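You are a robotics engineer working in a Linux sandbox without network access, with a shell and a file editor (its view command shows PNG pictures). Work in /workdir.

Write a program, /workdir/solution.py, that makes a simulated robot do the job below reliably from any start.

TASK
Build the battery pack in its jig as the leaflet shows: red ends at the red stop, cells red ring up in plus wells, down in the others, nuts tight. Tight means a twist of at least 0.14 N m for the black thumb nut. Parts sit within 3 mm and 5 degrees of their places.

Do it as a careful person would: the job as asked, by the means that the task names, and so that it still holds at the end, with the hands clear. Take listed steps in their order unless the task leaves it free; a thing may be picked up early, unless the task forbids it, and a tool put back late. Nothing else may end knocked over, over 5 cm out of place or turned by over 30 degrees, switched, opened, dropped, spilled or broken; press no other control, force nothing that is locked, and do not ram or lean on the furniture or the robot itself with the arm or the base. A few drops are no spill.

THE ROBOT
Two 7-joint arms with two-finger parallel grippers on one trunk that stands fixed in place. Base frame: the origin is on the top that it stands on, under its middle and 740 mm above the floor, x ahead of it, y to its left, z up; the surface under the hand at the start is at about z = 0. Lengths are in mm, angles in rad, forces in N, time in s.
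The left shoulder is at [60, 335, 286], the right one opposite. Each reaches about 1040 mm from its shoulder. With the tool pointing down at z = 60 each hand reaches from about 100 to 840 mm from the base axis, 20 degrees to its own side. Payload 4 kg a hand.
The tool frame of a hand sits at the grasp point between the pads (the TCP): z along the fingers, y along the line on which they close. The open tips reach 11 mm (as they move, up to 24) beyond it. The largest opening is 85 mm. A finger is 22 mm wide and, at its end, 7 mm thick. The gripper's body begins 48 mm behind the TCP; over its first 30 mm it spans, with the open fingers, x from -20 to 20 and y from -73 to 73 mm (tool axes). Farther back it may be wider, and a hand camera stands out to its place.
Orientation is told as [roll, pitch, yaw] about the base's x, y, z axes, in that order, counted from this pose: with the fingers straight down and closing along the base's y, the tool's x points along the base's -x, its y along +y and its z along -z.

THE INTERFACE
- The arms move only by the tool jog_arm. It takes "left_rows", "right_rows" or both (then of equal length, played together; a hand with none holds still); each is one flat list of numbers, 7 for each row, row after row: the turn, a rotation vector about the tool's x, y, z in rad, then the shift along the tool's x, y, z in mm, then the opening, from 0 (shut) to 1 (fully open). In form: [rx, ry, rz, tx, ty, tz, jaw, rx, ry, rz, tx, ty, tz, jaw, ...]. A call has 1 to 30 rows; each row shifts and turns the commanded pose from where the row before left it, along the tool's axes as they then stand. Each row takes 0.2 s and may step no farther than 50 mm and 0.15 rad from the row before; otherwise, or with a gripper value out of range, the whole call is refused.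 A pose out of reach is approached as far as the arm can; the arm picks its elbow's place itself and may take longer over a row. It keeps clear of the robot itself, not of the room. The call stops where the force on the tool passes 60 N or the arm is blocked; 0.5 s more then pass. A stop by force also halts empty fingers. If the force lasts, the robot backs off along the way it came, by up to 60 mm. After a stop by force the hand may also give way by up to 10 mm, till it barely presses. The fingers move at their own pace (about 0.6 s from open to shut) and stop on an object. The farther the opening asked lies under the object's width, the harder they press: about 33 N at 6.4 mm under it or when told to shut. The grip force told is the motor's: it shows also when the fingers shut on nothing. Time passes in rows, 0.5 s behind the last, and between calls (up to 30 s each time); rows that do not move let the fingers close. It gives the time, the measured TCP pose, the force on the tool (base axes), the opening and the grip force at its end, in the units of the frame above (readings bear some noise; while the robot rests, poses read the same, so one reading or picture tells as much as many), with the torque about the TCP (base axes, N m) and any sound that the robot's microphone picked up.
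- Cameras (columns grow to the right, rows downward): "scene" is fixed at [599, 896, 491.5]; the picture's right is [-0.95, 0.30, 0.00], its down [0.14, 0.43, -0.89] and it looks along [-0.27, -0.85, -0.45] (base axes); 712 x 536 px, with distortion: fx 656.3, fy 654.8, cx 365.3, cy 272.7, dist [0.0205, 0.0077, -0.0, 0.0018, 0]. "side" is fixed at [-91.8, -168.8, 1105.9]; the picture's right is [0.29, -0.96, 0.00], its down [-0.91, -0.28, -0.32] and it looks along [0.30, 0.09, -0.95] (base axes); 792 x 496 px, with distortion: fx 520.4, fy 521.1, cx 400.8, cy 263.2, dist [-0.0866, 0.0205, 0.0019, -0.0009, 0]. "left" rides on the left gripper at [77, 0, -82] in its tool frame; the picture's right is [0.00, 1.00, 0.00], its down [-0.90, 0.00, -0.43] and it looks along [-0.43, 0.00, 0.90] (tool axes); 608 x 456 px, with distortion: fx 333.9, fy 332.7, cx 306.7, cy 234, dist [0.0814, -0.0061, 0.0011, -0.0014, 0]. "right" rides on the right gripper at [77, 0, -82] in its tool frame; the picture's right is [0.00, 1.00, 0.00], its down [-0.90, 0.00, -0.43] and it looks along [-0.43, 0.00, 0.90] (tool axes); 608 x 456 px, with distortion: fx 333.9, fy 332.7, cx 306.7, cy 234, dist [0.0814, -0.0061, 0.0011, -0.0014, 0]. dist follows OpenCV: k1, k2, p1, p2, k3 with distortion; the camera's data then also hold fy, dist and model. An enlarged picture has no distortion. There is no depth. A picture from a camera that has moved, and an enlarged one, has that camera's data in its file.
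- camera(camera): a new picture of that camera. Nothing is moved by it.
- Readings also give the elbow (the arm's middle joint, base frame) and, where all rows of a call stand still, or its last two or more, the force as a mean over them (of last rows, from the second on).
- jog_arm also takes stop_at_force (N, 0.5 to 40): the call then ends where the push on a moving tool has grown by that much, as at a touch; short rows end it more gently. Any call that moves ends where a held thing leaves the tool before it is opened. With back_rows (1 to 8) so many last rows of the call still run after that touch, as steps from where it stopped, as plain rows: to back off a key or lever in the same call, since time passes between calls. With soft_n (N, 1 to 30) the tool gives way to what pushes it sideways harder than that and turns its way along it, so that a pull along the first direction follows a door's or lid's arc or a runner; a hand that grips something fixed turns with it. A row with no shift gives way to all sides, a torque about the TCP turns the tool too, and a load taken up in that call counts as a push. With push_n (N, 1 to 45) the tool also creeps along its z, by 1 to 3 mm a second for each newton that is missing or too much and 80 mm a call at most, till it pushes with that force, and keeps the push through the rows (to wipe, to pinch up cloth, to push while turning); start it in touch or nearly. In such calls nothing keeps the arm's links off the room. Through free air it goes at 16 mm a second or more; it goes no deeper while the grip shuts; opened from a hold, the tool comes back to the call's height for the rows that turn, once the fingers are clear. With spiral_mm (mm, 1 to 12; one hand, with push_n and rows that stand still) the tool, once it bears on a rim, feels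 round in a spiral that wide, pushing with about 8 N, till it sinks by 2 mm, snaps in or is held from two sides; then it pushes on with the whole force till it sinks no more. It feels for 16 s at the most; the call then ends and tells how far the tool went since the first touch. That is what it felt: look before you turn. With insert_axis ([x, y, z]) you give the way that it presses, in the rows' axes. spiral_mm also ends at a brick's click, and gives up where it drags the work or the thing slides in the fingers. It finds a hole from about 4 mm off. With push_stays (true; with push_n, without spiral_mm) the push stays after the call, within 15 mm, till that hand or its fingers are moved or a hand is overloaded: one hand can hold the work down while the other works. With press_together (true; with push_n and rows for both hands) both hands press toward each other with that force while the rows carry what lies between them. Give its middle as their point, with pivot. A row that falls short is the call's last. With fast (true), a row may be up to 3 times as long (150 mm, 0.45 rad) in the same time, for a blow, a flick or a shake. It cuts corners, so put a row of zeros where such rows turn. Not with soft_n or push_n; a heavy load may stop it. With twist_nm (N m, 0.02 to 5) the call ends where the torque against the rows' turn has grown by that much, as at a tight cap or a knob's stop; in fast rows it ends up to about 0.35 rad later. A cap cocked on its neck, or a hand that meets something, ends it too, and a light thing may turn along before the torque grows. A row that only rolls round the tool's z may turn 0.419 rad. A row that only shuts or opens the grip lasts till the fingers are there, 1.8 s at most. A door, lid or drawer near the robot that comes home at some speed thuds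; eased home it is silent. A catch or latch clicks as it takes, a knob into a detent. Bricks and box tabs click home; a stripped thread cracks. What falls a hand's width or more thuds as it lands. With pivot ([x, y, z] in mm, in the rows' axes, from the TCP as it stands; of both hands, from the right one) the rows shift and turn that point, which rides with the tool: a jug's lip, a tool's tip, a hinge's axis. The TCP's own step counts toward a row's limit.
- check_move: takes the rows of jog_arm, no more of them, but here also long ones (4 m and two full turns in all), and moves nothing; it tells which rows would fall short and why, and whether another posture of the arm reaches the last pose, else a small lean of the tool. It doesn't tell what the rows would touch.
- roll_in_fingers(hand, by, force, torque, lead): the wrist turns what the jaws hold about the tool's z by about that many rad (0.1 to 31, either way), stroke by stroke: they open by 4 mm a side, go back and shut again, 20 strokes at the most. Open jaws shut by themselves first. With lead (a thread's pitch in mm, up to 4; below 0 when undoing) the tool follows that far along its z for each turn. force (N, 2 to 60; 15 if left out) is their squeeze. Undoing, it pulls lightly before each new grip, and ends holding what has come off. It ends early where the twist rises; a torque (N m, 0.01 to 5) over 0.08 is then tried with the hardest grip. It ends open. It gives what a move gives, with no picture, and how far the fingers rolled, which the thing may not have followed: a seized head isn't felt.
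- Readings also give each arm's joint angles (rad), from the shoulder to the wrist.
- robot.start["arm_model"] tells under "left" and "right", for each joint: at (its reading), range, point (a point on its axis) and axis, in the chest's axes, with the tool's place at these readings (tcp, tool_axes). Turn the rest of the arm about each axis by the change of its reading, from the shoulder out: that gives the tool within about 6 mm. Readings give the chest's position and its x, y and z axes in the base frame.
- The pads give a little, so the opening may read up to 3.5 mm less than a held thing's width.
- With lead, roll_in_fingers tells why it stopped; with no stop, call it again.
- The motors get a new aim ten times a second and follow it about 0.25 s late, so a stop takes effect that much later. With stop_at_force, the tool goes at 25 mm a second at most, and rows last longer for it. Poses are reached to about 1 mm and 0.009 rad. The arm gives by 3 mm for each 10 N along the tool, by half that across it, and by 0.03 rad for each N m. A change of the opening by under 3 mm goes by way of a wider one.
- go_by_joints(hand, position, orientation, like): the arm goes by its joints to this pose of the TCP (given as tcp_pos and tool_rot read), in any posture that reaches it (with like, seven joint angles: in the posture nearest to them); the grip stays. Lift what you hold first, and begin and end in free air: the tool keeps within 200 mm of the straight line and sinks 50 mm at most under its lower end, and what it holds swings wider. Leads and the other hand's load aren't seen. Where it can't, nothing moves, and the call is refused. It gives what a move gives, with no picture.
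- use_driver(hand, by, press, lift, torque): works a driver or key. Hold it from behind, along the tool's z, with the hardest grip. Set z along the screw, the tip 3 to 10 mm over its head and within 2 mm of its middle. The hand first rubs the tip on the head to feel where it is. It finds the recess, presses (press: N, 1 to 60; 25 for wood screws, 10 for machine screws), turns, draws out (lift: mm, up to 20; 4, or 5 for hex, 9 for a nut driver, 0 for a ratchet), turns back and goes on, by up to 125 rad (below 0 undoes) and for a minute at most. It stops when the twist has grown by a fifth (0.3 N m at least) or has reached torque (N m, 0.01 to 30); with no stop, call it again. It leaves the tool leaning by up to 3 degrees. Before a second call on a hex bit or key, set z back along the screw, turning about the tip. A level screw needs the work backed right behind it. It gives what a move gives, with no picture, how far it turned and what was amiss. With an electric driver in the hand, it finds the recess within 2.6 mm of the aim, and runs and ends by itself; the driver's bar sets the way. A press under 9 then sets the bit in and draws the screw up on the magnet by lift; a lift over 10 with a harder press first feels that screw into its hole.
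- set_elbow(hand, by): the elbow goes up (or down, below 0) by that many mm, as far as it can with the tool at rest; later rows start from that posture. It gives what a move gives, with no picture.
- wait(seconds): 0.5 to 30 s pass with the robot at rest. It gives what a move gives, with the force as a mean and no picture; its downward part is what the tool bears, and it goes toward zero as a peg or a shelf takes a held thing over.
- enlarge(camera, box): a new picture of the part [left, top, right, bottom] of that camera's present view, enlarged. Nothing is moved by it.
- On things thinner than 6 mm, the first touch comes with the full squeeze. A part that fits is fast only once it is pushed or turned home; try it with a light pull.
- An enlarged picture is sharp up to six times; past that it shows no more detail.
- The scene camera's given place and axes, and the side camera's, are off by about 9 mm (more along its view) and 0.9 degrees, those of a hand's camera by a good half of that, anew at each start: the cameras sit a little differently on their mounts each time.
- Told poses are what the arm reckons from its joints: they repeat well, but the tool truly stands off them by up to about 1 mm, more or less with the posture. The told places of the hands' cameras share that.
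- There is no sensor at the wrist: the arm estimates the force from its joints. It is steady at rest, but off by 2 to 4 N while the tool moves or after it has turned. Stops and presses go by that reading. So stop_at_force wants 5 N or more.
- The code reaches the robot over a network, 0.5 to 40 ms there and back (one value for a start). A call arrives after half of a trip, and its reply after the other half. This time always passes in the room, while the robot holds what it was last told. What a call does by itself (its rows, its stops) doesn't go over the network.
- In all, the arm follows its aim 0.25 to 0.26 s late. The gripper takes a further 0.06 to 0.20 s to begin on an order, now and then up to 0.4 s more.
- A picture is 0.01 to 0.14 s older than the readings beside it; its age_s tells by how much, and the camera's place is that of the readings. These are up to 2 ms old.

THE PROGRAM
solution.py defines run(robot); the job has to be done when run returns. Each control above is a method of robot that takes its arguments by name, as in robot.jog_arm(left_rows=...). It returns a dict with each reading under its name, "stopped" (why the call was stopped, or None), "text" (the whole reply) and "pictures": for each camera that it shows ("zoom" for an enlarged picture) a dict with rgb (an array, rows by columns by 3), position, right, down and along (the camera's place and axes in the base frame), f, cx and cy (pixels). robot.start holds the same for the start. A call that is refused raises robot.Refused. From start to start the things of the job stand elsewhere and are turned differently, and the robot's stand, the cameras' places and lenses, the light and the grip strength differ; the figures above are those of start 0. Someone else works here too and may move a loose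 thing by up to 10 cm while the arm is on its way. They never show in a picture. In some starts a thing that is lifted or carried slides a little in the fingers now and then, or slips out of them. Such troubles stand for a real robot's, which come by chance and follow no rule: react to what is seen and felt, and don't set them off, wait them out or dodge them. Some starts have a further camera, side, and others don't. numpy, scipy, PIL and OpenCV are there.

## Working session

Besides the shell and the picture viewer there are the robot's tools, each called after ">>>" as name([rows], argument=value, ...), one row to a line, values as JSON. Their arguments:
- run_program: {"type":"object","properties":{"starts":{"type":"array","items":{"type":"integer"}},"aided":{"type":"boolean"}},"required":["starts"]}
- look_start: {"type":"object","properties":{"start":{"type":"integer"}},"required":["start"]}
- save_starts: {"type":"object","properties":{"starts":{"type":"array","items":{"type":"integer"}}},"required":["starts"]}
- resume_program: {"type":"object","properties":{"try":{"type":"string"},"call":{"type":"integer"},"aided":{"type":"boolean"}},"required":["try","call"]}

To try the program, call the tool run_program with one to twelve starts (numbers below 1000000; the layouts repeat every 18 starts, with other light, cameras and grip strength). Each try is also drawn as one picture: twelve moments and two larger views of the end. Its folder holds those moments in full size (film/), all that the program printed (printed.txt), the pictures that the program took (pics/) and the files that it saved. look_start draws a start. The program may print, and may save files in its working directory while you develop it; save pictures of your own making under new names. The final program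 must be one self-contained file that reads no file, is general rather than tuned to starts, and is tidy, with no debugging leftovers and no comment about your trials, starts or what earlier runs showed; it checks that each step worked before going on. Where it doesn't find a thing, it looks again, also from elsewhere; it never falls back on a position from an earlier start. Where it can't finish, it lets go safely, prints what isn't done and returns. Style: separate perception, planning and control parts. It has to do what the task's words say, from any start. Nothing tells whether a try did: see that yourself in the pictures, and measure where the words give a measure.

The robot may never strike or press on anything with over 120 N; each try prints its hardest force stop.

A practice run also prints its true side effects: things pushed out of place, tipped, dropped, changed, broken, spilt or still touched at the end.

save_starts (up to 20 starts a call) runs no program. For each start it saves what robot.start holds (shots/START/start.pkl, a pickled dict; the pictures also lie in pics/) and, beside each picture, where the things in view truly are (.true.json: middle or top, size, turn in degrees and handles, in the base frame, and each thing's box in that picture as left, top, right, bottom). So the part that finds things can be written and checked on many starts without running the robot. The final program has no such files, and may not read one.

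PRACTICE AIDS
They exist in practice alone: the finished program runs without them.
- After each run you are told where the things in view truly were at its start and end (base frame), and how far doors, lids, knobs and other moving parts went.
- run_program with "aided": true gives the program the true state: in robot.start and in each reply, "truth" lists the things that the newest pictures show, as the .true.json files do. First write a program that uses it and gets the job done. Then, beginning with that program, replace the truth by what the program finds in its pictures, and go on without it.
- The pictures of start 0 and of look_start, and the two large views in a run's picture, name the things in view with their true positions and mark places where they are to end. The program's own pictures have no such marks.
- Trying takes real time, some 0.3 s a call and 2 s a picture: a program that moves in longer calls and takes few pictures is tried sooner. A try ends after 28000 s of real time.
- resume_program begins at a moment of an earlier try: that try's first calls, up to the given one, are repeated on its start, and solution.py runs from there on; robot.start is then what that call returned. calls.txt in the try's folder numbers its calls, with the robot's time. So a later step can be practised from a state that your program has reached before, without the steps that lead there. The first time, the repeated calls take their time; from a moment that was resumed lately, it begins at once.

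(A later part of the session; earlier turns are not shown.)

```bash
cd /workdir && sed -n 1,48p src/20_shapes.py; sed -n 92,243p src/20_shapes.py
```

```text
# =============================================================================
# What the robot and the things of the job look like
# =============================================================================

DOWN = np.diag([-1.0, 1.0, -1.0])                     # the tool's axes when it points down
CAMERA = shift(77, 0, -82) @ turn(Y, -0.4447) @ turn(Z, PI / 2)
CAMERA_FOCAL, CAMERA_SIZE = 334.0, np.array([608, 456])
FULL_OPENING = 85.2


def tip_reach(opening):
    """How far the finger tips stand beyond the TCP."""
    return math.sqrt(57.5 ** 2 - (opening / 2 - 5.7) ** 2) - 33.3


def finger_pad():
    """The visible end of a finger; its origin lies on the gripping face, at the tip."""
    return [box(11.19, (0, 1.43), (-37.8, -3.7), DARK), box(11.19, (1.43, 6.5), (-37.8, -3.7), GREY),
            box(8, (0, 1.43), (-3.7, 0), DARK), box(8, (1.43, 6.5), (-3.7, 0), GREY),
            box(7.16, (6.5, 13.5), (-37.8, -8), DARK), box(7.16, (1.4, 6.5), (-38.8, -37.8), DARK)]


OPEN_FINGERS = Shape(solid for spin in (0, PI) for solid in
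                     placed(turn(Z, spin) @ shift(0, 42.98, 10.74) @ turn(X, 0.0028), finger_pad()))


def hand_parts(opening):
    """The hand in the tool frame: groups of solids, each with the room that it wants around it."""
    def bar(a, b, half_width):
        a, b = np.r_[0, a], np.r_[0, b]
        along = unit(b - a)
        frame = pose(np.c_[X, np.cross(along, X), along], (a + b) / 2)
        return Solid(frame, (half_width, 6.3, norm(b - a) / 2 + 5), False, DARK)

    half, tip = opening / 2, tip_reach(opening)
    pivot = np.array([half + 7.5, tip - 44.5])
    knuckle = pivot + (18, -6.5)
    swung = 0.699 - math.atan2(pivot[0] - 13.2, pivot[1] + 77.8) - 0.119
    driver = np.array([30.6 + 31.7 * math.cos(swung), -83.8 + 31.7 * math.sin(swung)])
    pad = [box(11.2, (half, half + 6.6), (tip - 38, tip), DARK),
           box(7.2, (half + 6.6, half + 13.6), (tip - 38, tip - 6.5), DARK)]
    linkage = [bar(pivot, knuckle, 15), bar((13.2, -77.8), pivot, 18), bar(knuckle, driver, 14)]
    body = [box(15, 24, (-70, -48), DARK), box(16, 42, (-102, -68), DARK), peg(0, 0, (-200, -101), 38, DARK),
            box((66, 99), 14, (-116, -85), DARK), box((38, 70), 7, (-128, -106), DARK),
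            box((30, 80), 47, (-166, -142), WHITE), box((-55, -30), 15, (-120, -83), DARK)]
    return [(pad + placed(turn(Z, PI), pad), 0.0), (linkage + placed(turn(Z, PI), linkage), 2.5), (body, 7.0)]


        self.key_area, self.key_middle = keyed.sum(), np.average(surface.points, axis=0, weights=keyed)

    def alike(self, a, b, within, angle):
        """Whether two poses look about the same."""
        if norm(carry(a, self.middle) - carry(b, self.middle)) > within:
            return False
        if self.round:
            return a[:3, 2] @ b[:3, 2] > math.cos(angle)
        return min(norm(between(a @ twin, b)[3:]) for twin in self.twins) < angle

    def unspun(self, where):
        """The same pose; for a round thing that does not stand, with its y level and its x upward."""
        if not self.round or abs(where[2, 2]) > 0.9998:
            return where
        return where @ turn(Z, math.atan2(where[2, 1], where[2, 0]))

    def resting(self, up):
        """The pose in which it lies on z = 0 with that side up and its middle over the origin."""
        turned = pose(swing(up, Z)) @ shift(-self.middle)
        return shift(0, 0, -carry(turned, self.skin)[:, 2].min()) @ turned

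    def squared(self, grip):
        """The nearest tool pose to a grip's in which both pads lie flat on the thing."""
        closing = unit(grip.pose[:3, 1] * [1, 1, 0]) if self.round else np.round(grip.pose[:3, 1])
        off = (grip.pose[:3, 3] - Z * grip.width / 2) @ closing
        return pose(swing(grip.pose[:3, 1], closing) @ grip.pose[:3, :3], grip.pose[:3, 3] - off * closing)

    def pinched(self, up, closing, width, levels, offsets=(0,), cost=0.0):
        """Adds grips for when it rests with that side up: the tips end at levels over its
        underside, at offsets along it, with the tool upright or leaning."""
        foot = carry(inv(self.resting(up)), np.zeros(3))
        foot += closing * ((Z * width / 2 - foot) @ closing)
        for (rank, level), offset, lean, side in itertools.product(
                enumerate(levels), offsets, np.radians(np.arange(-45, 46, 15)), (1, -1)):
            z = rotation_of(closing * lean) @ -up
            x = np.cross(side * closing, z)
            tip = foot + offset * np.cross(up, closing) + up * (level + 6 * abs(math.sin(lean)))
            tip += 5 * np.sign(round(x @ up, 3)) * x
            self.grips.append(Grip(pose(np.c_[x, side * closing, z], tip - z * tip_reach(width)), width,
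                                   cost + 0.5 * rank + abs(offset) / 50 + 1.5 * abs(lean)))
        return self


JIG_FLOOR = 8.0
POST_X, WELL_X, POCKET_X = 84.0, [62.5 - 25 * k for k in range(6)], [50.0, 0.0, -50.0]
THREAD_PITCH, THREAD_LENGTH = 0.7, 3.9                # a nut first sits this far over its seat
NUT_TORQUE = 0.2                                      # N m; 0.14 counts as tight
HALF_TURN = (np.eye(4), turn(Z, PI))
ANY_TURN = tuple(turn(Z, k * PI / 6) for k in range(12))
ANY_SIDE = (Z, -Z, Y, -Y)
ALONG = (0, -24, 24, -50, 50)


def post_holes(z, radius):
    return [spot((side * POST_X, 0, z), Z, radius, OTHER) for side in (1, -1)]


def end_stop(colour):
    return [box((94, 107), 23.2, (8, 24), colour), box((76.5, 94), (17, 23.2), (8, 24), colour),
            box((76.5, 94), (-23.2, -17), (8, 24), colour)]


def post(x):
    return [peg(x, 0, (36, 59.6), 3.6), peg(x, 0, (59.5, 92), 2.0), peg(x, 0, (92, 107), 2.1, WHITE)]


JIG = Kind("jig", [box(128, 42, (0, 8), GREY)] + end_stop(RED) + placed(turn(Z, PI), end_stop(WHITE)), RED)

CASE = Kind("cell case", [box((-93, 76), 16, (0, 36), DARK), box((76, 93), 16, (0, 4), DARK),
                          box((76, 93), 16, (4, 36), RED)] + post(POST_X) + post(-POST_X)
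            + [spot((x, 0, 36), Z, 10.75, OTHER) for x in WELL_X]
            + [spot((x, 16 * side, 23.5), side * Y, 8.1, WHITE if k % 2 else RED)
               for k, x in enumerate(WELL_X) for side in (1, -1)], RED, ups=(Z, Y, -Y))
CASE.pinched(Z, Y, 32, (17, 23), ALONG).pinched(Y, Z, 36, (12,), ALONG).pinched(-Y, Z, 36, (12,), ALONG)

CELL = Kind("cell", [peg(0, 0, (0, 56), 10.5, MINT), peg(0, 0, (56, 70), 10.5, RED),
                     peg(0, 0, (70, 70.5), 3.9, WHITE), spot((0, 0, 0), -Z, 8.0, OTHER)],
            RED, 6, (Z, X, -Z), ANY_TURN, True)
CELL.pinched(Z, Y, 21, (46, 53)).pinched(-Z, Y, 21, (46, 53)).pinched(X, Y, 21, (2.5, 6), (-19, 19, 0))

FRAME = Kind("cell frame", [box(93, 16, (0, 19.4), WHITE)] + post_holes(19.4, 2.45)
             + [patch((x - 20.5, x + 20.5), 7.5, 19.4, OTHER) for x in POCKET_X]
             + [spot((x, 0, 0), -Z, 10.8, OTHER) for x in WELL_X], WHITE, 1, (Z, -Z, Y), HALF_TURN)
FRAME.pinched(Z, Y, 32, (4, 9), ALONG).pinched(-Z, Y, 32, (4,), ALONG).pinched(Y, Z, 19.4, (14,), ALONG)

LINK = Kind("cell link", [box(20, 7, (0, 1.8), COPPER), box(17, 6, (1.8, 13.8), ORANGE)],
            ORANGE, 3, (Z, Y, -Z), HALF_TURN)
LINK.pinched(Z, Y, 12, (6.8,)).pinched(Z, X, 34, (6.8,), cost=1.0)
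LINK.pinched(Y, X, 40, (1.5, 4)).pinched(-Z, X, 40, (1.5, 4)).pinched(-Z, Y, 14, (3,), cost=1.0)

BOARD = Kind("balance board", [box(93, 16, (0, 1.8), GREEN), peg(POST_X, 0, (1.8, 9), 7.45, RED),
                               peg(-POST_X, 0, (1.8, 9), 7.45, DARK), patch((66, 76), 11.2, 1.8, RED),
                               box(11, (-14.4, -6), (1.8, 7.5), WHITE)] + post_holes(9, 2.35), GREEN, ups=(Z, -Z))
BOARD.pinched(Z, Y, 32, (-5, -2.5, 0.3), ALONG).pinched(-Z, Y, 32, (2,), ALONG)

COVER = Kind("pack cover", [box(93, 19.5, (17, 20), BLUE), box(93, (17, 19.5), (0, 17), BLUE),
                            box(93, (-19.5, -17), (0, 17), BLUE), patch(50, 13, 20, WHITE)] + post_holes(20, 2.5),
             BLUE, 1, (Z, -Z, Y), HALF_TURN)
COVER.pinched(Z, Y, 39, (6, 10), ALONG).pinched(-Z, Y, 39, (2,), ALONG).pinched(Y, Z, 20, (20,), ALONG)

NUT = Kind("thumb nut", [peg(0, 0, (0.45, 10.55), 9.9, DARK), peg(0, 0, (0, 11), 9.45, DARK),
                         spot((0, 0, 11), Z, 2.3, OTHER)], DARK, 2, (Z, X), ANY_TURN, True)
NUT.pinched(Z, Y, 20, (2.5, 5)).pinched(X, Y, 20, (2.5, 5))

LEAFLET = Kind("leaflet", placed(shift(0, -96, 2) @ turn(X, 1.05), [box(210, (0, 303), (-3, 0), WHITE)])
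               + [box(205, (-90, 96), (0, 3), WHITE)]
               + placed(shift(0, 78, 0) @ turn(X, 1.95), [box(130, (0, 190), (0, 50), WHITE)]), WHITE)
CELL_HOLDER = Kind("cell holder", [box(140, 105, (0, 6), GREY)]
                   + [solid for x in (35, 105) for y in (-70, 0, 70)
                      for solid in (peg(x, y, (6, 22), 16, GREY), spot((x, y, 22), Z, 11.3, DARK))], GREY)
PARTS_HOLDER = Kind("parts holder", [box(145, 110, (0, 6), GREY)], GREY, twins=HALF_TURN)
BOARD_REST = Kind("board rest", [box((x - 6, x + 6), 14, (6, 18), GREY) for x in (-54, 54)], GREY)
BIN = Kind("bin", [box(78, 56, (0, 70), ORANGE)], ORANGE)
SPOOL = Kind("wire reel", [peg(0, 0, (0, 3), 35, DARK), peg(0, 0, (3, 47), 28, BLUE),
                           peg(0, 0, (47, 50), 35, DARK)], BLUE, round=True)

PARTS = (CASE, COVER, FRAME, BOARD, CELL, LINK, NUT)
TALL, PLATES = (LEAFLET, BIN, SPOOL), (CELL_HOLDER, PARTS_HOLDER, JIG)
SEARCH_ORDER = (LEAFLET, BIN) + PLATES + (CASE, COVER, FRAME, BOARD, SPOOL, CELL, LINK, NUT)
PACK = box(93, 19.5, (8, 122))                        # the room that the finished pack takes in the jig


@dataclass(eq=False)
class Slot:
    """A place in the pack: the seat in its base's frame, and the height over it at which the part first may touch."""
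    name: str
    kind: Kind
    seat: np.ndarray
    entry: float
    base: Kind = CASE
    thing: "Thing" = None

    def holds(self, offset):
        """Whether a part that lies so far off the seat sits in it."""
        turned = arc(offset[2, 2]) if self.kind.round else min(
            norm(vector_of(offset @ twin)) for twin in self.kind.twins)
        x, y, z = carry(offset, self.kind.middle) - self.kind.middle
        return math.hypot(x, y) < 2.3 and -2.5 < z < 2.2 + THREAD_LENGTH * (self.kind is NUT) and turned < 0.085


def leaflet_steps():
    """The pack's places in the leaflet's order. The red ends lie toward +x."""
    return ([Slot("the case in the jig", CASE, shift(0, 0, JIG_FLOOR), 16, JIG)]
            + [Slot(f"a cell, ring up, in well {k + 1}", CELL, shift(WELL_X[k], 0, 4), 32) for k in (0, 2, 4)]
            + [Slot(f"a cell, ring down, in well {k + 1}", CELL, shift(WELL_X[k], 0, 74.5) @ turn(X, PI), 32)
               for k in (1, 3, 5)]
            + [Slot("the frame", FRAME, shift(0, 0, 59.6), 48)]
            + [Slot(f"link {k + 1}", LINK, shift(x, 0, 74.5), 6) for k, x in enumerate(POCKET_X)]
            + [Slot("the balance board", BOARD, shift(0, 0, 88.3), 19.7),
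               Slot("the cover", COVER, shift(0, 0, 81.5), 14.7)]
            + [Slot(f"the nut at the {end} end", NUT, shift(x, 0, 101.2), 7.5)
               for end, x in (("red", POST_X), ("white", -POST_X))])
```

```bash
cd /workdir && cat src/65_skills.py; sed -n 268,313p src/50_planning.py
```

```text
class Crew:
    """Both arms, moving about one world without meeting."""

    def __init__(self, robot):
        self.arms = [Arm(robot, side) for side in ("left", "right")]
        self.world = World(np.vstack([arm.ground() for arm in self.arms]))
        self.plan = Planner(self.world, self.arms)

    def travel(self, arm, postures, other_stays=False):
        """Takes an arm to the last of postures, after sending the other one home if that is near any of them."""
        postures, other = np.reshape(postures, (-1, 7)), self.plan.other(arm)
        if not (other_stays or other.at_home) and self.plan.crowds(arm, postures):
            self.travel(other, other.home, True)
        if np.abs(postures[-1] - arm.joints).max() < 0.02:
            return
        ways = self.plan.route(arm, postures[-1])
        if not (other_stays or other.at_home) and (ways is None or len(ways) > 2):
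            self.travel(other, other.home, True)
            ways = self.plan.route(arm, postures[-1])
        ways = ways or self.plan.route(arm, postures[-1], thorough=True)
        if ways is None:
            raise Setback(f"the {arm.side} arm has no free way")
        if not all(arm.swing_to(way) for way in ways):
            raise Setback(f"the {arm.side} arm was stopped on its way")

    def rise(self, arm):
        """Lifts a hand, and what it holds, clear of all that lies on the table; opens it if it is empty."""
        points = hand_probes(round(arm.opening))[0]
        lowest = carry(arm.pose, np.vstack([points, arm.load()]) if arm.held else points)[:, 2].min()
        if lowest < CLUTTER_TOP + 10:
            lift, scenery = CLUTTER_TOP + 15 - lowest, self.plan.scenery()
            rooms = [min(scenery.distance(carry(above(arm.pose, share * lift, slanted), points), 4.0).min()
                         for share in (0.25, 0.5, 0.75, 1)) for slanted in (False, True)]
            if not arm.jog(above(arm.pose, lift, rooms[1] > rooms[0] + 4), 15, stop_at_force=25) and arm.short:
                inward = unit((arm.chain.shoulder - arm.pose[:3, 3]) * [1, 1, 0])
                arm.jog(shift(60 * inward + 50 * Z) @ arm.pose, 15)
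        if not arm.held:
            arm.set_opening(FULL_OPENING)

    def go_home(self):
        """Sends both arms home, first the one that has a free way."""
        for arm in sorted(self.arms, key=lambda a: self.plan.route(a, a.home) is None):
            self.travel(arm, arm.home, True)

    def view(self, arm, points=None, rim=8.0):
        """A picture of a hand's camera: of all that it sees, or enlarged around points."""
        view = (points is not None and arm.close_up(points, rim)) or arm.picture()
        view.robot = [solid for a in self.arms for solid in a.solids()] + self.plan.fixtures()
        return view


class Scout:
    """Finds what lies where."""
    FINGER_BOXES = ((0, 290, 221, 456), (387, 290, 608, 456))
    QUARTERS = [(x, y, x + 336, y + 252) for x in (0, 272) for y in (0, 204)]

    def __init__(self, crew):
        self.crew, self.world, self.plan = crew, crew.world, crew.plan

    def lookouts(self, around=None):
        """Moves the arms from lookout to lookout till all of the table, or what lies around a point, has been shown."""
        for _ in range(16):
            spots = self.world.unsearched()
            spots = spots[np.min([np.linalg.norm((spots - a.chain.shoulder)[:, :2], axis=1)
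                                  for a in self.crew.arms], axis=0) < 950]
            if around is not None:
                spots = spots[np.linalg.norm((spots - around)[:, :2], axis=1) < 220]
            found = self.plan.lookout(spots, 25)
            if not found:
                return
            arm, joints = found
            try:
                self.crew.travel(arm, joints)
                yield arm
            except Setback:
                self.world.searched |= in_sight(arm.chain.forward(joints)[2] @ CAMERA, self.world.GRID)

    def survey(self):
        """The first look round, in which the hands' cameras are also calibrated on the open fingers."""
        views, pairs = [], {arm: [] for arm in self.crew.arms}
        for arm in self.crew.arms:
            arm.set_opening(FULL_OPENING)
            arm.jog(shift(0, 0, max(0, 390 - arm.pose[2, 3])) @ arm.pose)
        for arm in itertools.chain(self.crew.arms, self.lookouts()):
            view = self.crew.view(arm)
            self.world.chart(view)
            views.append((arm, view))
            if len(pairs[arm]) < 3:
                pairs[arm].append((copy.copy(view), [arm.picture(box) for box in self.FINGER_BOXES]))
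            self.choose_homes()
        for arm in self.crew.arms:
            arm.mount = camera_mount(pairs[arm])[1]
        for arm, view in views:
            view.pose = view.told @ arm.mount
        detect(self.world, [view for _, view in views], SEARCH_ORDER)
        self.find((LEAFLET, JIG))
        self.world.floor = 0.0
        self.world.add_board_rest()
        self.choose_homes()

    def choose_homes(self):
        for arm in self.crew.arms:
            arm.home = self.plan.home(arm)

    def find(self, kinds):
        """Looks for the missing things of these kinds: near where one was lost, then all over the table."""
        rounds = [(self.world.lost_at, False)] * (self.world.lost_at is not None) + [(None, False), (None, True)]
        whim = self.plan.whim
        for around, eager in rounds:
            if not self.world.missing(kinds):
                break
            self.world.searched[:] = False
            self.plan.whim = whim + 0.6 * eager
            for arm in self.lookouts(around):
                views = [self.crew.view(arm)]
                self.world.chart(views[0])
                review(self.world, views[0])
                if NUT in self.world.missing(kinds):
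                    views += [arm.picture(box) for box in self.QUARTERS]
                for view in views:
                    view.robot = views[0].robot
                detect(self.world, views[1:] or views, SEARCH_ORDER if self.world.floor else PARTS, eager)
                if not self.world.missing(kinds):
                    break
        self.plan.whim, self.world.lost_at = whim, None

    def check_around(self, arm, focus):
        """Brings the loose parts up to date with what a hand's camera shows."""
        view = self.crew.view(arm)
        review(self.world, view, focus)
        detect(self.world, [view], PARTS)

    def look_at(self, thing):
        """Looks at a loose thing anew, from wherever it shows well."""
        found = self.plan.viewpoint(self.crew.arms, thing.skin[::5], (240, 320, 420), without=[thing], need=0.5)
        if found:
            self.crew.travel(*found)
            self.check_target(found[0], thing)

    def check_target(self, arm, thing):
        """Looks at a thing from its hover, to see that it is still there, and exactly where."""
        self.check_around(arm, thing.middle)
        view = thing in self.world.things and self.crew.view(arm, thing.skin, 20.0)
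        if not view or not confirm(thing, view, self.world):
            self.world.lost_at = thing.middle
            raise Setback(f"the {thing.kind.name} is not where it was")
        return view

    def check_again(self, arm, thing, earlier):
        """Looks at a thing from near by, together with an earlier view."""
        view, before = self.crew.view(arm, thing.skin), thing.pose
        open_share, agreeing = presence(thing, view, self.world)
        gone = open_share > 0.3 and min(agreeing, refit(thing, [view], self.world, 2.0)) < 0.45
        thing.pose = before
        if gone or refit(thing, [earlier, view], self.world, 2.0) < 0.36:
            raise Setback(f"the {thing.kind.name} has moved")

    def check_grip(self, arm):
        """Measures how a part sits between the fingers."""
        arm.settle()
        arm.held.pose = arm.likely_part_pose
        found = locate_held(arm.held, arm.pose, self.crew.view(arm, arm.held.skin, 14.0), self.world)
        if found.support > 0.6:
            arm.grip = Grip(inv(found.pose) @ arm.pose, arm.grip.width)

    def sight_handover(self, giver, taker):
        """Where the giver's part is, as the taker reckons places."""
        skin = carry(giver.part_pose, giver.held.kind.skin)
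        own, across = self.crew.view(giver, skin), self.crew.view(taker, skin)
        own.wobble, across.wobble = (0.05, 0.0002), (1.2, 0.004)
        own.blockers = across.blockers = Shape(own.robot)
        told, part = across.pose, held_guess(giver.held.kind, giver.likely_part_pose, giver.pose)
        fit([part], [own, across], 4.0)
        if part.support < 0.45:
            raise Setback(f"the {giver.held.kind.name} is not seen where it was held")
        return told @ inv(across.pose) @ part.pose

    def sight_slot(self, arm, observer, slot):
        """Measures a held part and the base of its slot against each other, from two sides if may be."""
        arm.settle()
        skin, base = carry(arm.part_pose, slot.kind.skin), self.world.of(slot.base)[0]
        views = [self.crew.view(arm, np.vstack([skin, base.skin]))]
        if slot.kind.size < 100:
            views.append(self.crew.view(arm, skin, 14.0))
        for view in views:
            view.wobble = (0.05, 0.0002)
        if observer:
            views.append(self.crew.view(observer, np.vstack([skin, base.skin])))
            views[-1].wobble = (1.2, 0.004)
        starts = [arm.pose @ turn(Y, pivoted) @ inv(arm.pose) @ arm.likely_part_pose
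                  for pivoted in (0, 0.07, -0.07, 0.15, -0.15)]
        part, under = locate_on_base([held_guess(slot.kind, start, arm.pose) for start in starts],
                                     slot, views, self.world)
        if min(part.support, under.support) < 0.5:
            raise Setback(f"the {slot.kind.name} is not seen clearly over its place")
        arm.grip = Grip(inv(part.pose) @ arm.pose, arm.grip.width)
        self.world.place_base(slot, under.pose)

    def sight_seat(self, arms, slot):
        """How a part lies against its seat, in the seat's axes, or None where it is not seen there."""
        thing, base = slot.thing, self.world.of(slot.base)[0]
        points = np.vstack([thing.skin, base.skin]) if slot.kind.size > 100 else thing.skin
        views = [self.crew.view(arm, points, 8.0 if slot.kind.size > 100 else 45.0) for arm in arms]
        for view in views[1:]:
            view.wobble = (1.2, 0.004)
        spread = (2, 2, 0.3 if slot.kind is NUT and len(views) == 1 else 3, 0.03, 0.03, 0.02)
        part, under = locate_on_base([Guess(slot.kind.shape, thing.pose, spread)], slot, views, self.world)
        least = 0.68 if slot.kind is NUT else 0.55
        if part.support < least or presence(Thing(slot.kind, part.pose), views[0], self.world, [thing])[1] < 0.5:
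            return None
        return inv(under.pose @ slot.seat) @ part.pose

    def sight_nut(self, arm, nut):
        """Where a nut on its post is, as that arm reckons places."""
        view = self.crew.view(arm, nut.skin, 20.0)
        view.blockers = Shape(view.robot)
        view.wobble, guess = (0.05, 0.0002), Guess(NUT.shape, nut.pose, (2, 2, 0.3, 0.01, 0.01, 0.001))
        fit([guess], [view], 3.0)
        return (guess if guess.support > 0.6 else nut).pose[:3, 3]
                node, rest = min(waiting, key=lambda entry: norm(entry[0] - step))
                if clear(step, node):
                    ways = (path + [step] + rest[::-1])[::1 - 2 * (attempt % 2)]
                    for k in reversed(range(1, len(ways) - 1)):
                        if clear(ways[k - 1], ways[k + 1]):
                            del ways[k]
                    return ways[1:]
        return None

    # ---- looking ----

    def lookout(self, spots, least):
        """An arm and its joint angles for a picture from high up of at least so many spots, or None."""
        options = []
        for arm in self.arms:
            side = np.sign(arm.chain.shoulder[1])
            tools = []
            for bearing, radius, yaw, pitch in itertools.product(
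                    side * np.radians(np.arange(-90, 136, 15)), (280, 410, 540), (PI, PI / 2, -PI / 2), (0, 0.45, 0.85)):
                rotation = (turn(Z, bearing + yaw) @ turn(Y, pitch))[:3, :3] @ DOWN
                eye = arm.chain.shoulder * [1, 1, 0] + radius * ray_of(bearing) + 470 * Z
                tools.append(pose(rotation, eye - rotation @ CAMERA[:3, 3]))
            joints, strain = arm.chain.solve(np.array(tools))
            effort = 0.1 * strain + 0.05 * np.abs(joints - arm.joints).sum(-1)
            options += [(arm, tool, angles[cost.argmin()], cost.min())
                        for tool, angles, cost in zip(tools, joints, effort) if cost.min() < np.inf]
        counts = np.array([in_sight(tool @ CAMERA, spots).sum() for _, tool, _, _ in options])
        sceneries = {arm: self.scenery(extra=self.other(arm).parked()) for arm in self.arms}
        screens = [s for t in self.world.things if t.kind in TALL for s in placed(t.pose, t.kind.solids)]

        def attempt(index):
            arm, tool, joints, _ = options[index]
            if self.clearance(arm, joints, FULL_OPENING, sceneries[arm], None, 285.0)[0] < 12:
                return None
            screen = Shape(screens + self.fixtures() + arm.chain.solids(joints, FULL_OPENING)
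                           + self.other(arm).solids())
            count = in_sight(tool @ CAMERA, spots, screen).sum()
            return count >= least and (math.log(counts[index] / count), (arm, joints))

        costs = np.array([option[3] for option in options]) - np.log(np.maximum(counts, 1))
        return self.cheapest(np.where(counts >= least, costs, np.inf), attempt, 400)

    def viewpoint(self, arms, targets, ranges, slant=0.3, unlike=(), across=(), extra=(), without=(), need=0.7):
        """An arm and its joint angles for a good look at targets: from about slant off the
        vertical, from another side than the lines of sight in unlike, and square to the lines in across."""
        focus = targets.mean(0)
```

```bash
cd /workdir && cat src/45_detection.py
```

```text
class Evidence:
    """For each pixel of a view: by how much each colour would explain it better than what is known."""

    def __init__(self, view, world, without=()):
        self.view = view
        self.likeness = view.odds @ LIKENESS
        self.robot = view.silhouette(solid.corners(4.0) for solid in view.robot)
        self.taken = np.zeros_like(self.robot)
        self.expected = np.zeros(view.odds.shape, bool)
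        self.expected[..., TABLE] = True
        self.expected[..., GREY:WHITE + 1] = ~view.silhouette([world.table_corners])[..., None]
        for thing in world.standing(without):
            self.explain(thing)

    def explain(self, thing):
        kind, solids = thing.kind, placed(thing.pose, thing.kind.shape.bulk)
        if kind in PLATES:
            self.expected[self.view.silhouette([solids.pop(0).corners(2.0)]), GREY] = True
        covered = self.view.silhouette(solid.corners(12.0 if kind in TALL else 1.5) for solid in solids)
        self.expected[covered] |= kind in TALL or (LIKENESS[:, kind.shape.colours[kind.shape.colours < OTHER]] > 0.25).any(1)
        holes = [s for s in placed(thing.pose, kind.solids) if s.mark and s.colour in (OTHER, DARK)]
        self.expected[self.view.silhouette(hole.corners(2.0) for hole in holes), DARK] = True
        self.taken |= covered
        self.__dict__.pop("gains", None)

    def gains(self):
        gains = self.likeness - (self.view.odds * self.expected).sum(-1, keepdims=True) - np.float32(0.15)
        gains[self.taken] = np.maximum(gains[self.taken], -0.25)
        gains[self.robot] = 0
        return np.pad(gains, ((1, 1), (1, 1), (0, 0)))

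    def blobs(self, kind, world):
        """Unexplained patches of a kind's key colour: their areas, and points on them."""
        mask = (self.gains[1:-1, 1:-1, kind.key] > 0.45).astype(np.uint8)
        count, labels, stats, middles = cv2.connectedComponentsWithStats(
            cv2.morphologyEx(mask, cv2.MORPH_OPEN, np.ones((3, 3))))
        height = min(kind.key_middle[2], 40)
        for index, spot in enumerate(self.view.at_height(middles, height)):
            area = stats[index, cv2.CC_STAT_AREA] / self.view.scale(spot) ** 2
            if index and area > 0.035 * kind.key_area and depth_in(world.table, spot) > -25:
                yield area, np.argwhere(labels == index)[:, ::-1]

    def merit(self, spot, radius):
        """How openly and how steeply the view shows the table round a spot."""
        pixels = self.view.project(spot + radius * np.array([0 * X, X, Y, -X, -Y]))
        columns, rows = np.round(pixels[self.view.holds(pixels)]).astype(int).T
        return (~self.robot[rows, columns]).sum() / 5 * unit(self.view.eye - spot)[2]

    def sample(self, kind, poses):
        """Where a kind's surface patches fall at each pose, and how much of the picture each covers."""
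        view, surface = self.view, kind.surface
        frames = (inv(view.pose) @ poses).astype(np.float32)
        points = frames[:, :3, :3] @ surface.points.T.astype(np.float32) + frames[:, :3, 3:]
        normals = frames[:, :3, :3] @ surface.normals.T.astype(np.float32)
        depths = np.maximum(points[:, 2], 30)
        shares = np.maximum(-(points * normals).sum(1), 0) * surface.areas.astype(np.float32) / depths ** 3
        columns, rows = (np.clip(points[:, k] / depths * view.focal[k] + view.centre[k] + 1.5, 0, view.size[k] + 1)
                         .astype(np.int32) for k in (0, 1))
        return rows, columns, shares

    def score(self, kind, poses, near):
        """The area, at the distance of near, that a kind explains at each pose."""
        rows, columns, shares = self.sample(kind, poses)
        depth = self.view.focal[0] / self.view.scale(near)
        return (self.gains[rows, columns, kind.surface.colours] * shares).sum(1) * depth ** 2

    def match(self, kind, where):
        """Which shares of a kind at a pose lie open to view, and show their own colour there."""
        rows, columns, shares = (found[0] for found in self.sample(kind, where[None]))
        shares = shares / max(shares.sum(), 1e-12)
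        agree = self.gains[rows, columns, kind.surface.colours] > 0.15
        return shares @ (agree | np.pad(~self.taken & ~self.robot, 1)[rows, columns]), shares @ agree


def trial_poses(kind, up, view, pixels, levels, random):
    """Poses with that side up in which a kind's key colour falls on a patch of pixels."""
    keys = kind.surface.points[kind.surface.colours == kind.key]
    count = 24 if kind.round and abs(up[2]) else 144 if kind.size < 100 else 288
    blend = (np.arange(count) % 4 / 3)[:, None]
    batches = []
    for level in levels:
        rest = shift(0, 0, level) @ kind.resting(up)
        poses = np.tile(rest, (count, 1, 1))
        poses[:, :3] = spins(2, np.arange(count) * 2 * PI / count) @ rest[:3]
        anchors, targets = keys[random.integers(len(keys), size=count)], pixels[random.integers(len(pixels), size=count)]
        anchors = kind.key_middle + blend * (anchors - kind.key_middle)
        targets = pixels.mean(0) + blend * (targets - pixels.mean(0))
        anchors = np.einsum("nij,nj->ni", poses[:, :3, :3], anchors) + poses[:, :3, 3]
        poses[:, :2, 3] += (view.at_height(targets, anchors[:, 2:]) - anchors)[:, :2]
        batches.append(poses)
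    return np.vstack(batches)


def climb(kind, start, score, random, rounds, reach):
    """Improves a pose by trying many small changes of it; returns its score and the pose."""
    upright = kind not in PARTS
    arms = carry(start, kind.skin) - carry(start, kind.middle)
    for stride in reach * 0.72 ** np.arange(rounds):
        axes = start[:3, :3]
        levers = np.sqrt((np.cross(arms[:, None], axes.T) ** 2).sum(2).mean(0))
        steps = random.normal(size=(40, 6)) * stride * (random.random((40, 6)) < 0.6)
        steps[:, 3:] = np.clip(steps[:, 3:] / np.maximum(levers, 25), -0.3, 0.3) @ axes.T
        steps *= (1, 1, 0, 0, 0, 1) if upright else (1, 1, 0.6, 0.6, 0.6, 1)
        steps[0] = 0
        middle = carry(start, kind.middle)

        def changed(by):
            poses = np.tile(start, (len(by), 1, 1))
            poses[:, :3, 3] -= middle
            poses[:, :3] = Rotation.from_rotvec(by[:, 3:]).as_matrix() @ poses[:, :3]
            poses[:, :3, 3] += middle + by[:, :3]
            return poses

        order = np.argsort(-score(changed(steps)))
        finalists = changed(np.array([steps[order[:count]].mean(0) for count in (1, 3, 8)]))
        scores = score(finalists)
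        start = finalists[scores.argmax()]
    return scores.max(), start


def search(kind, batches, levels, evidence, random):
    """For each batch of trial poses that shows promise, the pose near them that explains the views best."""
    near = (batches[0] @ np.r_[kind.middle, 1])[:, :3].mean(0)
    ups = np.array([twin[:3, :3] @ up for up in kind.ups for twin in kind.twins])
    hull = kind.skin[::3].T

    def score(poses):
        lean = 1 - (poses[:, 2, :3] @ ups.T).max(1)
        afloat = np.abs((poses[:, 2, :3] @ hull).min(1) + poses[:, 2, 3] - np.c_[levels]).min(0)
        found = sum(e.score(kind, poses, near) for e in evidence) / len(evidence)
        return found / kind.face - (0.5 if kind.size > 100 else 1.5) * lean - 0.02 * np.maximum(afloat - 2, 0)

    reach, found = 4 + kind.size / 25, []
    scores = [score(trials) for trials in batches]
    for trials, values in zip(batches, scores):
        if values.max() < max(map(np.max, scores)) - 0.35 and trials is not batches[0]:
            continue
        starts = []
        for index in np.argsort(-values)[:60]:
            if len(starts) < 4 and not any(kind.alike(trials[index], start, 25 + kind.size / 8, 0.5) for start in starts):
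                starts.append(trials[index])
        climbed = sorted((climb(kind, start, score, random, 5, reach) for start in starts), key=lambda c: -c[0])
        rivals = [c for c in climbed[1:] if c[0] > climbed[0][0] - 0.2
                  and not kind.alike(c[1], climbed[0][1], 10 + kind.size / 20, 0.6) and kind is not NUT]
        found += [climb(kind, start, score, random, 8, reach / 2) for value, start in climbed[:1] + rivals[:1]
                  if value > -0.1]
    return [(value, where) for value, where in found
            if value > max(f[0] for f in found) - (0.5 if kind is NUT else 0.25)]


def bore_contrast(nut, view):
    """By how much a nut's bore is darker than all of the face round it, as a log ratio."""
    def ring(radius):
        return np.array([radius * ray_of(k * PI / 5) for k in range(10)])

    middles = np.vstack([np.zeros(3), ring(0.8), ring(1.6)]) + 11 * Z
    points = middles[:, None] + np.vstack([np.zeros(3), ring(5.8)])
    pixels = view.project(carry(nut.pose, points)).astype(np.float32)
    logs = np.log(cv2.remap(view.blurred(0.7), pixels, None, cv2.INTER_CUBIC).clip(0).mean(2) + 3)
    return max(0.0, (logs[:, 1:].min(1) - logs[:, 0] - 0.5 * np.ptp(logs[:, 1:], axis=1)).max())


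def refit(thing, views, world, span):
    """Fits a thing's edges to views, lying flat if what is under it allows that; returns the fit's support."""
    kind, others = thing.kind, world.solids([thing])
    for view in views:
        view.blockers = Shape(view.robot + others)

    def fitted(start, spread):
        guess, cameras = Guess(kind.shape, start, spread), [view.pose for view in views]
        fit([guess], views, span)
        for view, camera in zip(views, cameras):
            view.pose = camera
        return guess

    flat = (6, 6, 0.3, 0.002, 0.002, 0.1)
    best = fitted(thing.pose, (6, 6, 5, 0.12, 0.12, 0.1) if kind in PARTS else flat)
    if kind in PARTS:
        least, bearing = best.support - 0.1, world.grounded(thing, best.pose, views[-1].eye)
        rests = [(rest, flat) for start in (bearing, thing.pose) if (rest := world.laid_flat(thing, start)) is not None]
        rests = rests[:1] + [(bearing, (6, 6, 0.4, 0.06, 0.06, 0.1))]
        best = next((guess for guess in itertools.starmap(fitted, rests) if guess.support > least), best)
    thing.pose = kind.unspun(best.pose)
    return best.support


def shows(thing, evidence, least=0.55):
    """Whether enough of a thing lies open to view, and mostly in its own colours."""
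    open_share, agreeing = np.sum([e.match(thing.kind, thing.pose) for e in evidence], axis=0)
    return open_share > 0.45 and agreeing > least * open_share


def appraise(thing, score, evidence, world):
    """Fits a thing to the evidence, and tells how much speaks for it there."""
    views = [e.view for e in evidence]
    worth = min(score, 0.8) + 1.5 * refit(thing, views, world, 4.0) - 0.15 * (thing.pose[2, 2] < 0.7)
    worth -= 0.08 * max(0, -2 - thing.skin[:, 2].min())
    if thing.kind is NUT:
        bore = min(1.0, 3 * max(bore_contrast(thing, view) for view in views))
        worth += bore - 0.65 if thing.pose[2, 2] > 0.7 else -0.35
    DEBUG.append((thing.kind.name, thing.middle.round(), round(math.degrees(math.acos(np.clip(thing.pose[2,2],-1,1)))), 'sc', round(score, 2), len(views), round(worth, 2)))
    return worth


def candidates(kind, view, pixels, evidence, world, random):
    """Things of a kind that may lie on a patch of pixels, each with its worth."""
    levels = world.levels(view, pixels.mean(0)) + [18] * (kind is BOARD) if kind in PARTS else [0]
    batches = [trial_poses(kind, up, view, pixels, levels, random) for up in kind.ups]
    for score, where in search(kind, batches, levels, evidence, random):
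        thing = Thing(kind, where)
        if score > 0.1 and shows(thing, evidence) and (kind not in PARTS or not world.buried(thing)):
            yield appraise(thing, score, evidence, world), thing


def detect(world, views, kinds, eager=False):
    """Adds to the world the missing things of these kinds that the views show."""
    random = np.random.default_rng(len(world.things))
    evidence = [Evidence(view, world) for view in views] if world.missing(kinds) else []
    for kind in world.missing(kinds):
        least = (1.35 if kind in PARTS else 0.7) - 0.25 * eager
        known = None
        while known != len(world.things) and world.missing([kind]):
            known, found = len(world.things), []
            tried = [spot for phantom, spot in world.phantoms if phantom is kind]
            blobs = sorted(((abs(math.log(area / (0.3 * kind.key_area))), pixels, e) for e in evidence
                            for area, pixels in e.blobs(kind, world)), key=lambda blob: blob[0])
            budget = len(tried) + (36 if kind is NUT else 12)
            for _, pixels, seen_in in blobs:
                spot = seen_in.view.at_height(pixels.mean(0), min(kind.key_middle[2], 40))
                if len(tried) < budget and all(norm((spot - old)[:2]) > 8 + kind.size / 12 for old in tried):
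                    tried.append(spot)
                    best = sorted(evidence, key=lambda e: -e.merit(spot, kind.size / 2))[:3]
                    best = [e for e in best if e is seen_in or e.merit(spot, kind.size / 2) > 0.25] or [seen_in]
                    found += [(*c, best) for c in candidates(kind, seen_in.view, pixels, best, world, random)]
            for worth, thing, best in sorted(found, key=lambda f: -f[0]):
                if (worth > least and world.missing([kind]) and shows(thing, best, 0.3)
                        and (kind not in PARTS or not world.buried(thing))):
                    world.things.append(thing)
                    DEBUG.append(('  ACCEPT', kind.name, thing.middle.round(), round(worth, 2)))
                    for e in evidence:
                        e.explain(thing)


def presence(thing, view, world, without=()):
    """Which share of a thing lies open to a view, and how much of that shows in its colours, give or take 3 mm."""
    surface = thing.kind.surface
    points = carry(thing.pose, surface.points)
    rays = unit(points - view.eye)
    shares = np.maximum(-(rays * (surface.normals @ thing.pose[:3, :3].T)).sum(1), 0) * surface.areas
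    shares /= shares.sum()
    hidden = Shape(view.robot + world.solids([thing, *without])).cast(view.eye, rays, 2.0)[0]
    shares *= (hidden > np.linalg.norm(points - view.eye, axis=1) - 4) & (rays @ view.pose[:3, 2] > 0.3)
    shares *= view.holds(view.project(points), 8)
    best = 0.0
    for dx, dy in itertools.product((0, -3, 3), repeat=2):
        columns, rows = np.round(np.clip(view.project(points + (dx, dy, 0)), 0, view.size - 1)).astype(int).T
        best = max(best, shares @ ((view.odds[rows, columns] * LIKENESS.T[surface.colours]).sum(1) > 0.25))
    return shares.sum(), best / max(shares.sum(), 1e-9)


def review(world, view, focus=None):
    """Forgets the loose parts that a view shows to be gone, and fits those near the focus anew."""
    for thing in world.loose():
        open_share, agreeing = presence(thing, view, world)
        steep = unit(view.eye - thing.middle)[2] > 0.6
        DEBUG.append(('present', thing.kind.name, thing.middle.round(), round(open_share, 2), round(agreeing, 2))) if open_share > .4 and agreeing < .8 else 0
        if open_share > 0.4 and agreeing < 0.45 and steep:
            world.things.remove(thing)
            world.lost_at = thing.middle
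        elif open_share > 0.6 and focus is not None and np.linalg.norm(thing.skin - focus, axis=1).min() < 110:
            before = thing.pose
            if refit(thing, [view], world, 5.0) < 0.55:
                thing.pose = before


def confirm(thing, view, world):
    """Looks hard at a thing that is to be picked: corrects its pose, or forgets it. Tells whether it is there."""
    kind, evidence = thing.kind, [Evidence(view, world, [thing])]
    world.things.remove(thing)
    keys = carry(thing.pose, kind.surface.points[kind.surface.colours == kind.key])
    rivals = list(candidates(kind, view, view.project(keys), evidence, world, np.random.default_rng(0)))
    score = evidence[0].score(kind, thing.pose[None], thing.middle)[0] / kind.face
    worth, best = max(rivals + [(appraise(thing, score, evidence, world) + 0.1, thing)], key=lambda rival: rival[0])
    if worth < 1.3:
        world.phantoms.append((kind, thing.middle))
        return False
    thing.pose = best.pose
    world.things.append(thing)
    return True


def held_guess(kind, where, tool):
    return Guess(kind.shape, where, (4, 0.6, 4, 0.015, 0.08, 0.015), tool)


def slid_poses(kind, where, tool, view, world):
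    """Poses that a held part may have slid to, judging by its colours."""
    slides = np.array([tool @ shift(x, 0, z) @ turn(Y, angle) @ inv(tool) @ where for x, z, angle in itertools.product(
        np.arange(-15, 16, 3), np.arange(-6, 19, 3), np.linspace(-0.9, 0.9, 13) * (1 if kind.size < 100 else 0.6))])
    evidence = Evidence(view, world)
    found = []
    for index in np.argsort(-evidence.score(kind, slides, carry(where, kind.middle)))[:100]:
        if len(found) < 3 and not any(kind.alike(slides[index], other, 4, 0.15) for other in found):
            found.append(slides[index])
    return found


def locate_held(part, tool, view, world):
    """The fit of a held part in a view of the holding hand's own camera."""
    view.wobble, view.blockers = (0.05, 0.0002), Shape(view.robot)

    def fitted(start):
        guess = held_guess(part.kind, start, tool)
        fit([guess], [view], 4.0)
        agreeing = presence(Thing(part.kind, guess.pose), view, world)[1]
        DEBUG.append(('held', part.kind.name, (between(np.eye(4), inv(tool) @ guess.pose @ inv(part.pose) @ tool) * [1,1,1,1e3,1e3,1e3]).round(1), round(guess.support, 2), round(agreeing, 2)))
        return guess.support + agreeing, guess

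    worth, best = fitted(part.pose)
    if worth < 1.62:
        rivals = [fitted(start) for start in slid_poses(part.kind, part.pose, tool, view, world)]
        worth, best = max([(worth + 0.08, best)] + [rival for rival in rivals if rival[1].support > best.support + 0.05],
                          key=lambda found: found[0])
    return best


def locate_on_base(guesses, slot, views, world):
    """Fits a part together with the base of its slot, from one guess after the other
    till one fits well; returns the best fits of the part and of the base."""
    things, shape = world.base(slot)
    level = shift(*things[0].pose[:2, 3], JIG_FLOOR * (slot.base is CASE)) @ turn(Z, heading(things[0].pose))
    cameras, found = [view.pose for view in views], []
    for part in guesses:
        for view, camera in zip(views, cameras):
            view.pose, view.blockers = camera, Shape(view.robot + world.solids(things + [slot.thing]))
        base = Guess(shape, level, (1.5, 1.5, 0.8, 0.002, 0.002, 0.01))
        fit([part, base], views, 3.5)
        if min(part.support, base.support) < 0.8:
            fit([part, base], views, 3.5)
        found.append((part.support + base.support + 0.06 * (not found), part, base))
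        if part.support > 0.72:
            break
    return max(found, key=lambda entry: entry[0])[1:]
DEBUG = []
```

```bash
cd /workdir && cat src/40_world.py; sed -n 1,40p src/10_geometry.py; cat dev/ed.py; awk 'length>120{print FILENAME": "FNR}' src/*.py | tr '\n' ' '
```

```text
# =============================================================================
# Perception: what is where on the table
# =============================================================================

@dataclass(eq=False)
class Thing:
    kind: Kind
    pose: np.ndarray
    state: str = "loose"             # or "held", or "seated"

    @property
    def middle(self):
        return carry(self.pose, self.kind.middle)

    @property
    def skin(self):
        return carry(self.pose, self.kind.skin)


def fence(points):
    """The convex outline of points, as rows of inward normal and offset."""
    corners = cv2.convexHull(np.asarray(points, np.float32)[:, :2].copy())[:, 0].astype(float)
    normals = unit(np.roll(corners, -1, 0) - corners)[:, ::-1] * [-1, 1]
    return np.c_[normals, -(normals * corners).sum(1)]


def depth_in(outline, points):
    return (points[..., :2] @ outline[:, :2].T + outline[:, 2]).min(-1)


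def in_sight(camera, points, screen=None):
    """Which points on the table a hand's camera at that pose shows well."""
    local, ways = carry(inv(camera), points), points - camera[:3, 3]
    ranges = np.linalg.norm(ways, axis=1)
    good = (np.abs(local[:, :2]) * CAMERA_FOCAL < local[:, 2:] * (CAMERA_SIZE / 2 - 45)).all(1)
    good &= -ways[:, 2] > 0.68 * ranges
    if screen is not None:
        good[good] = screen.cast(camera[:3, 3], unit(ways[good]), 8.0)[0] > ranges[good] - 45
    return good


class World:
    """The things known so far, and how far the table reaches: walls may stand anywhere beyond it."""
    SHEET = (96, 121)
    GRID = np.c_[np.indices(SHEET).reshape(2, -1).T * 20.0 - (500, 1200), np.zeros(math.prod(SHEET))]

    def __init__(self, robot_ground):
        self.things, self.phantoms, self.lost_at = [], [], None
        self.floor = 285.0           # until the tall leaflet has been looked for, the arms stay above its height
        self.robot_ground = robot_ground
        self.table_seen, self.glimpsed, self.searched = np.zeros((3, len(self.GRID)), bool)
        self.table = self.room = fence(robot_ground)
        self.table_corners = robot_ground * [1, 1, 0]

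    def of(self, kind):
        return [thing for thing in self.things if thing.kind is kind]

    def loose(self, kind=None):
        return [t for t in self.things if t.kind in PARTS and t.state == "loose" and kind in (None, t.kind)]

    def missing(self, kinds=PARTS):
        return [kind for kind in kinds if len(self.of(kind)) < kind.count]

    def standing(self, without=()):
        return [thing for thing in self.things if thing.state != "held" and thing not in without]

    def solids(self, without=()):
        return [solid for thing in self.standing(without) for solid in placed(thing.pose, thing.kind.solids)]

    def seat(self, slot):
        return self.of(slot.base)[0].pose @ slot.seat

    def base(self, slot):
        """What a slot's part is set on: those things, and their shape as one."""
        first = self.of(slot.base)[0]
        things = [first] + [t for t in self.things if t.state == "seated" and t not in (first, slot.thing)
                            and first.kind is CASE]
        return things, Shape(s for t in things for s in placed(inv(first.pose) @ t.pose, t.kind.solids))

    def place_base(self, slot, where):
        """Corrects the pose of a slot's base, and of all that sits on it."""
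        things = self.base(slot)[0]
        change = where @ inv(things[0].pose)
        for thing in things:
            thing.pose = change @ thing.pose

    def add_board_rest(self):
        """A board that lies high over the parts holder hides the rest under it."""
        for board in self.of(BOARD):
            if 13 < board.pose[2, 3] < 24 and board.pose[2, 2] > 0.99 and not self.of(BOARD_REST):
                self.things.append(Thing(BOARD_REST, shift(board.pose[:3, 3] * [1, 1, 0]) @ turn(Z, heading(board.pose))))

    def levels(self, view, pixel):
        """The heights on which a thing seen at a pixel may lie."""
        ray = view.rays([pixel])
        reach = Shape(self.solids()).cast(view.eye, ray)[0][0]
        top = view.eye[2] + reach * ray[0, 2] if reach < np.inf else 0
        return [0, 7] + [top] * bool(14 < top < 130)

    def buried(self, thing):
        """Whether a thing would lie inside another one."""
        return Shape(self.solids([thing])).distance(thing.middle[None])[0] < -1

    def heights_under(self, thing, points):
        """For each point, the height of what lies under it, other than that thing."""
        under = Shape(s for s in self.solids([thing]) if s.pose[2, 3] < points[:, 2].min() + 8)
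        eye = points.mean(0) + 1e4 * Z
        rays = unit(points - eye)
        return np.maximum(eye[2] + under.cast(eye, rays)[0] * rays[:, 2], 0)

    def grounded(self, thing, where, eye):
        """The pose, further along the line of sight from eye, in which a thing just bears on what is under it."""
        skin = carry(where, thing.kind.skin)
        gap = (skin[:, 2] - self.heights_under(thing, skin)).min()
        sight = unit(skin.mean(0) - eye)
        return shift(sight * gap / max(-sight[2], 0.5)) @ where if abs(gap) < 8 else where

    def laid_flat(self, thing, where):
        """The nearest pose in which a thing rests level on what is known to be under it, or None."""
        kind = thing.kind
        where = kind.unspun(where)
        up = max(kind.ups, key=lambda u: abs(where[2, :3] @ u) if kind.twins is HALF_TURN and not u[2] else where[2, :3] @ u)
        up = up * np.sign(where[2, :3] @ up)
        if where[2, :3] @ up < 0.97:
            return None
        middle = carry(where, kind.middle)
        where = shift(middle) @ pose(swing(where[:3, :3] @ up, Z)) @ shift(-middle) @ where
        skin = carry(where, kind.skin)
        foot = skin[skin[:, 2] < skin[:, 2].min() + 1.5]
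        tops = self.heights_under(thing, foot)
        bearing = foot[tops > tops.max() - 1]
        if len(bearing) < len(foot) and not np.all([(bearing - middle) @ ray_of(k * PI / 6) > 1.5
                                                    for k in range(12)] @ np.ones(len(bearing))):
            return None
        drop = skin[:, 2].min() - tops.max()
        return shift(0, 0, -drop) @ where if abs(drop) < 8 else None

    def inside(self, points):
        return depth_in(self.room, points) + 20

    def table_points(self, rim=0.0):
        return self.GRID[depth_in(self.table, self.GRID) > rim]

    def unsearched(self):
        """Points of the table, and of the unknown around it, that no picture has shown well yet."""
        depth = depth_in(self.table, self.GRID)
        return self.GRID[~self.searched & ((depth > 0) | (depth > -150) & ~self.glimpsed)]

    def chart(self, view):
        """Notes what a view shows of the table top, and widens the known room by it."""
        screen = Shape(view.robot + [s for t in self.things if t.kind in TALL for s in placed(t.pose, t.kind.solids)])
        self.searched |= in_sight(view.pose, self.GRID, screen)
        pixels, ways = view.project(self.GRID), unit(self.GRID - view.eye)
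        shown = view.holds(pixels, 3) & (ways[:, 2] < -0.35) & (ways @ view.pose[:3, 2] > 0)
        shown[shown] = np.isinf(screen.cast(view.eye, ways[shown], 8.0)[0])
        self.glimpsed |= shown & (ways[:, 2] < -0.5)
        columns, rows = np.round(pixels[shown]).astype(int).T
        top = cv2.erode((view.odds[..., TABLE] > 0.6).astype(np.uint8), np.ones((3, 3), np.uint8))
        self.table_seen[shown] |= top[rows, columns] > 0
        solid = cv2.morphologyEx(self.table_seen.reshape(self.SHEET).astype(np.uint8), cv2.MORPH_OPEN, np.ones((2, 2)))
        _, labels, stats, _ = cv2.connectedComponentsWithStats(solid)
        points = self.GRID[((labels > 0) & (stats[labels, cv2.CC_STAT_AREA] > 25)).ravel()]
        if len(points):
            self.table, self.room = fence(points), fence(np.vstack([points, self.robot_ground]))
            self.table_corners = points[depth_in(self.table, points) < 0.1]
import copy
import functools
import itertools
import math
import warnings
from dataclasses import dataclass, field

import cv2
import numpy as np
from scipy.spatial.transform import Rotation

warnings.filterwarnings("ignore", "Gimbal lock")      # any of the equivalent angles will do

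# =============================================================================
# Geometry. Lengths are mm, angles rad; a pose is a 4 x 4 matrix.
# =============================================================================

X, Y, Z = np.eye(3)
PI = math.pi


def unit(v):
    v = np.asarray(v, float)
    return v / np.maximum(np.linalg.norm(v, axis=-1, keepdims=True), 1e-12)


def norm(v):
    return float(np.linalg.norm(v))


def arc(cosine):
    return np.arccos(np.clip(cosine, -1, 1))


def wrap(angle):
    return (angle + PI) % (2 * PI) - PI


def pose(rotation=None, at=(0, 0, 0)):
    result = np.eye(4)
import glob
def sub(old,new,count=1):
    hits=[f for f in sorted(glob.glob('/workdir/src/*.py')) if old in open(f).read()]
    n=sum(open(f).read().count(old) for f in hits)
    assert n==count,(n,old)
    for f in hits:
        s=open(f).read(); open(f,'w').write(s.replace(old,new))
src/40_world.py: 91 src/40_world.py: 122 src/45_detection.py: 20 src/45_detection.py: 86 src/45_detection.py: 141 src/45_detection.py: 202 src/45_detection.py: 267 src/45_detection.py: 317 src/45_detection.py: 323 src/50_planning.py: 206 src/50_planning.py: 231 src/50_planning.py: 286 src/50_planning.py: 406 src/50_planning.py: 453 src/60_control.py: 88 src/70_job.py: 50 
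```

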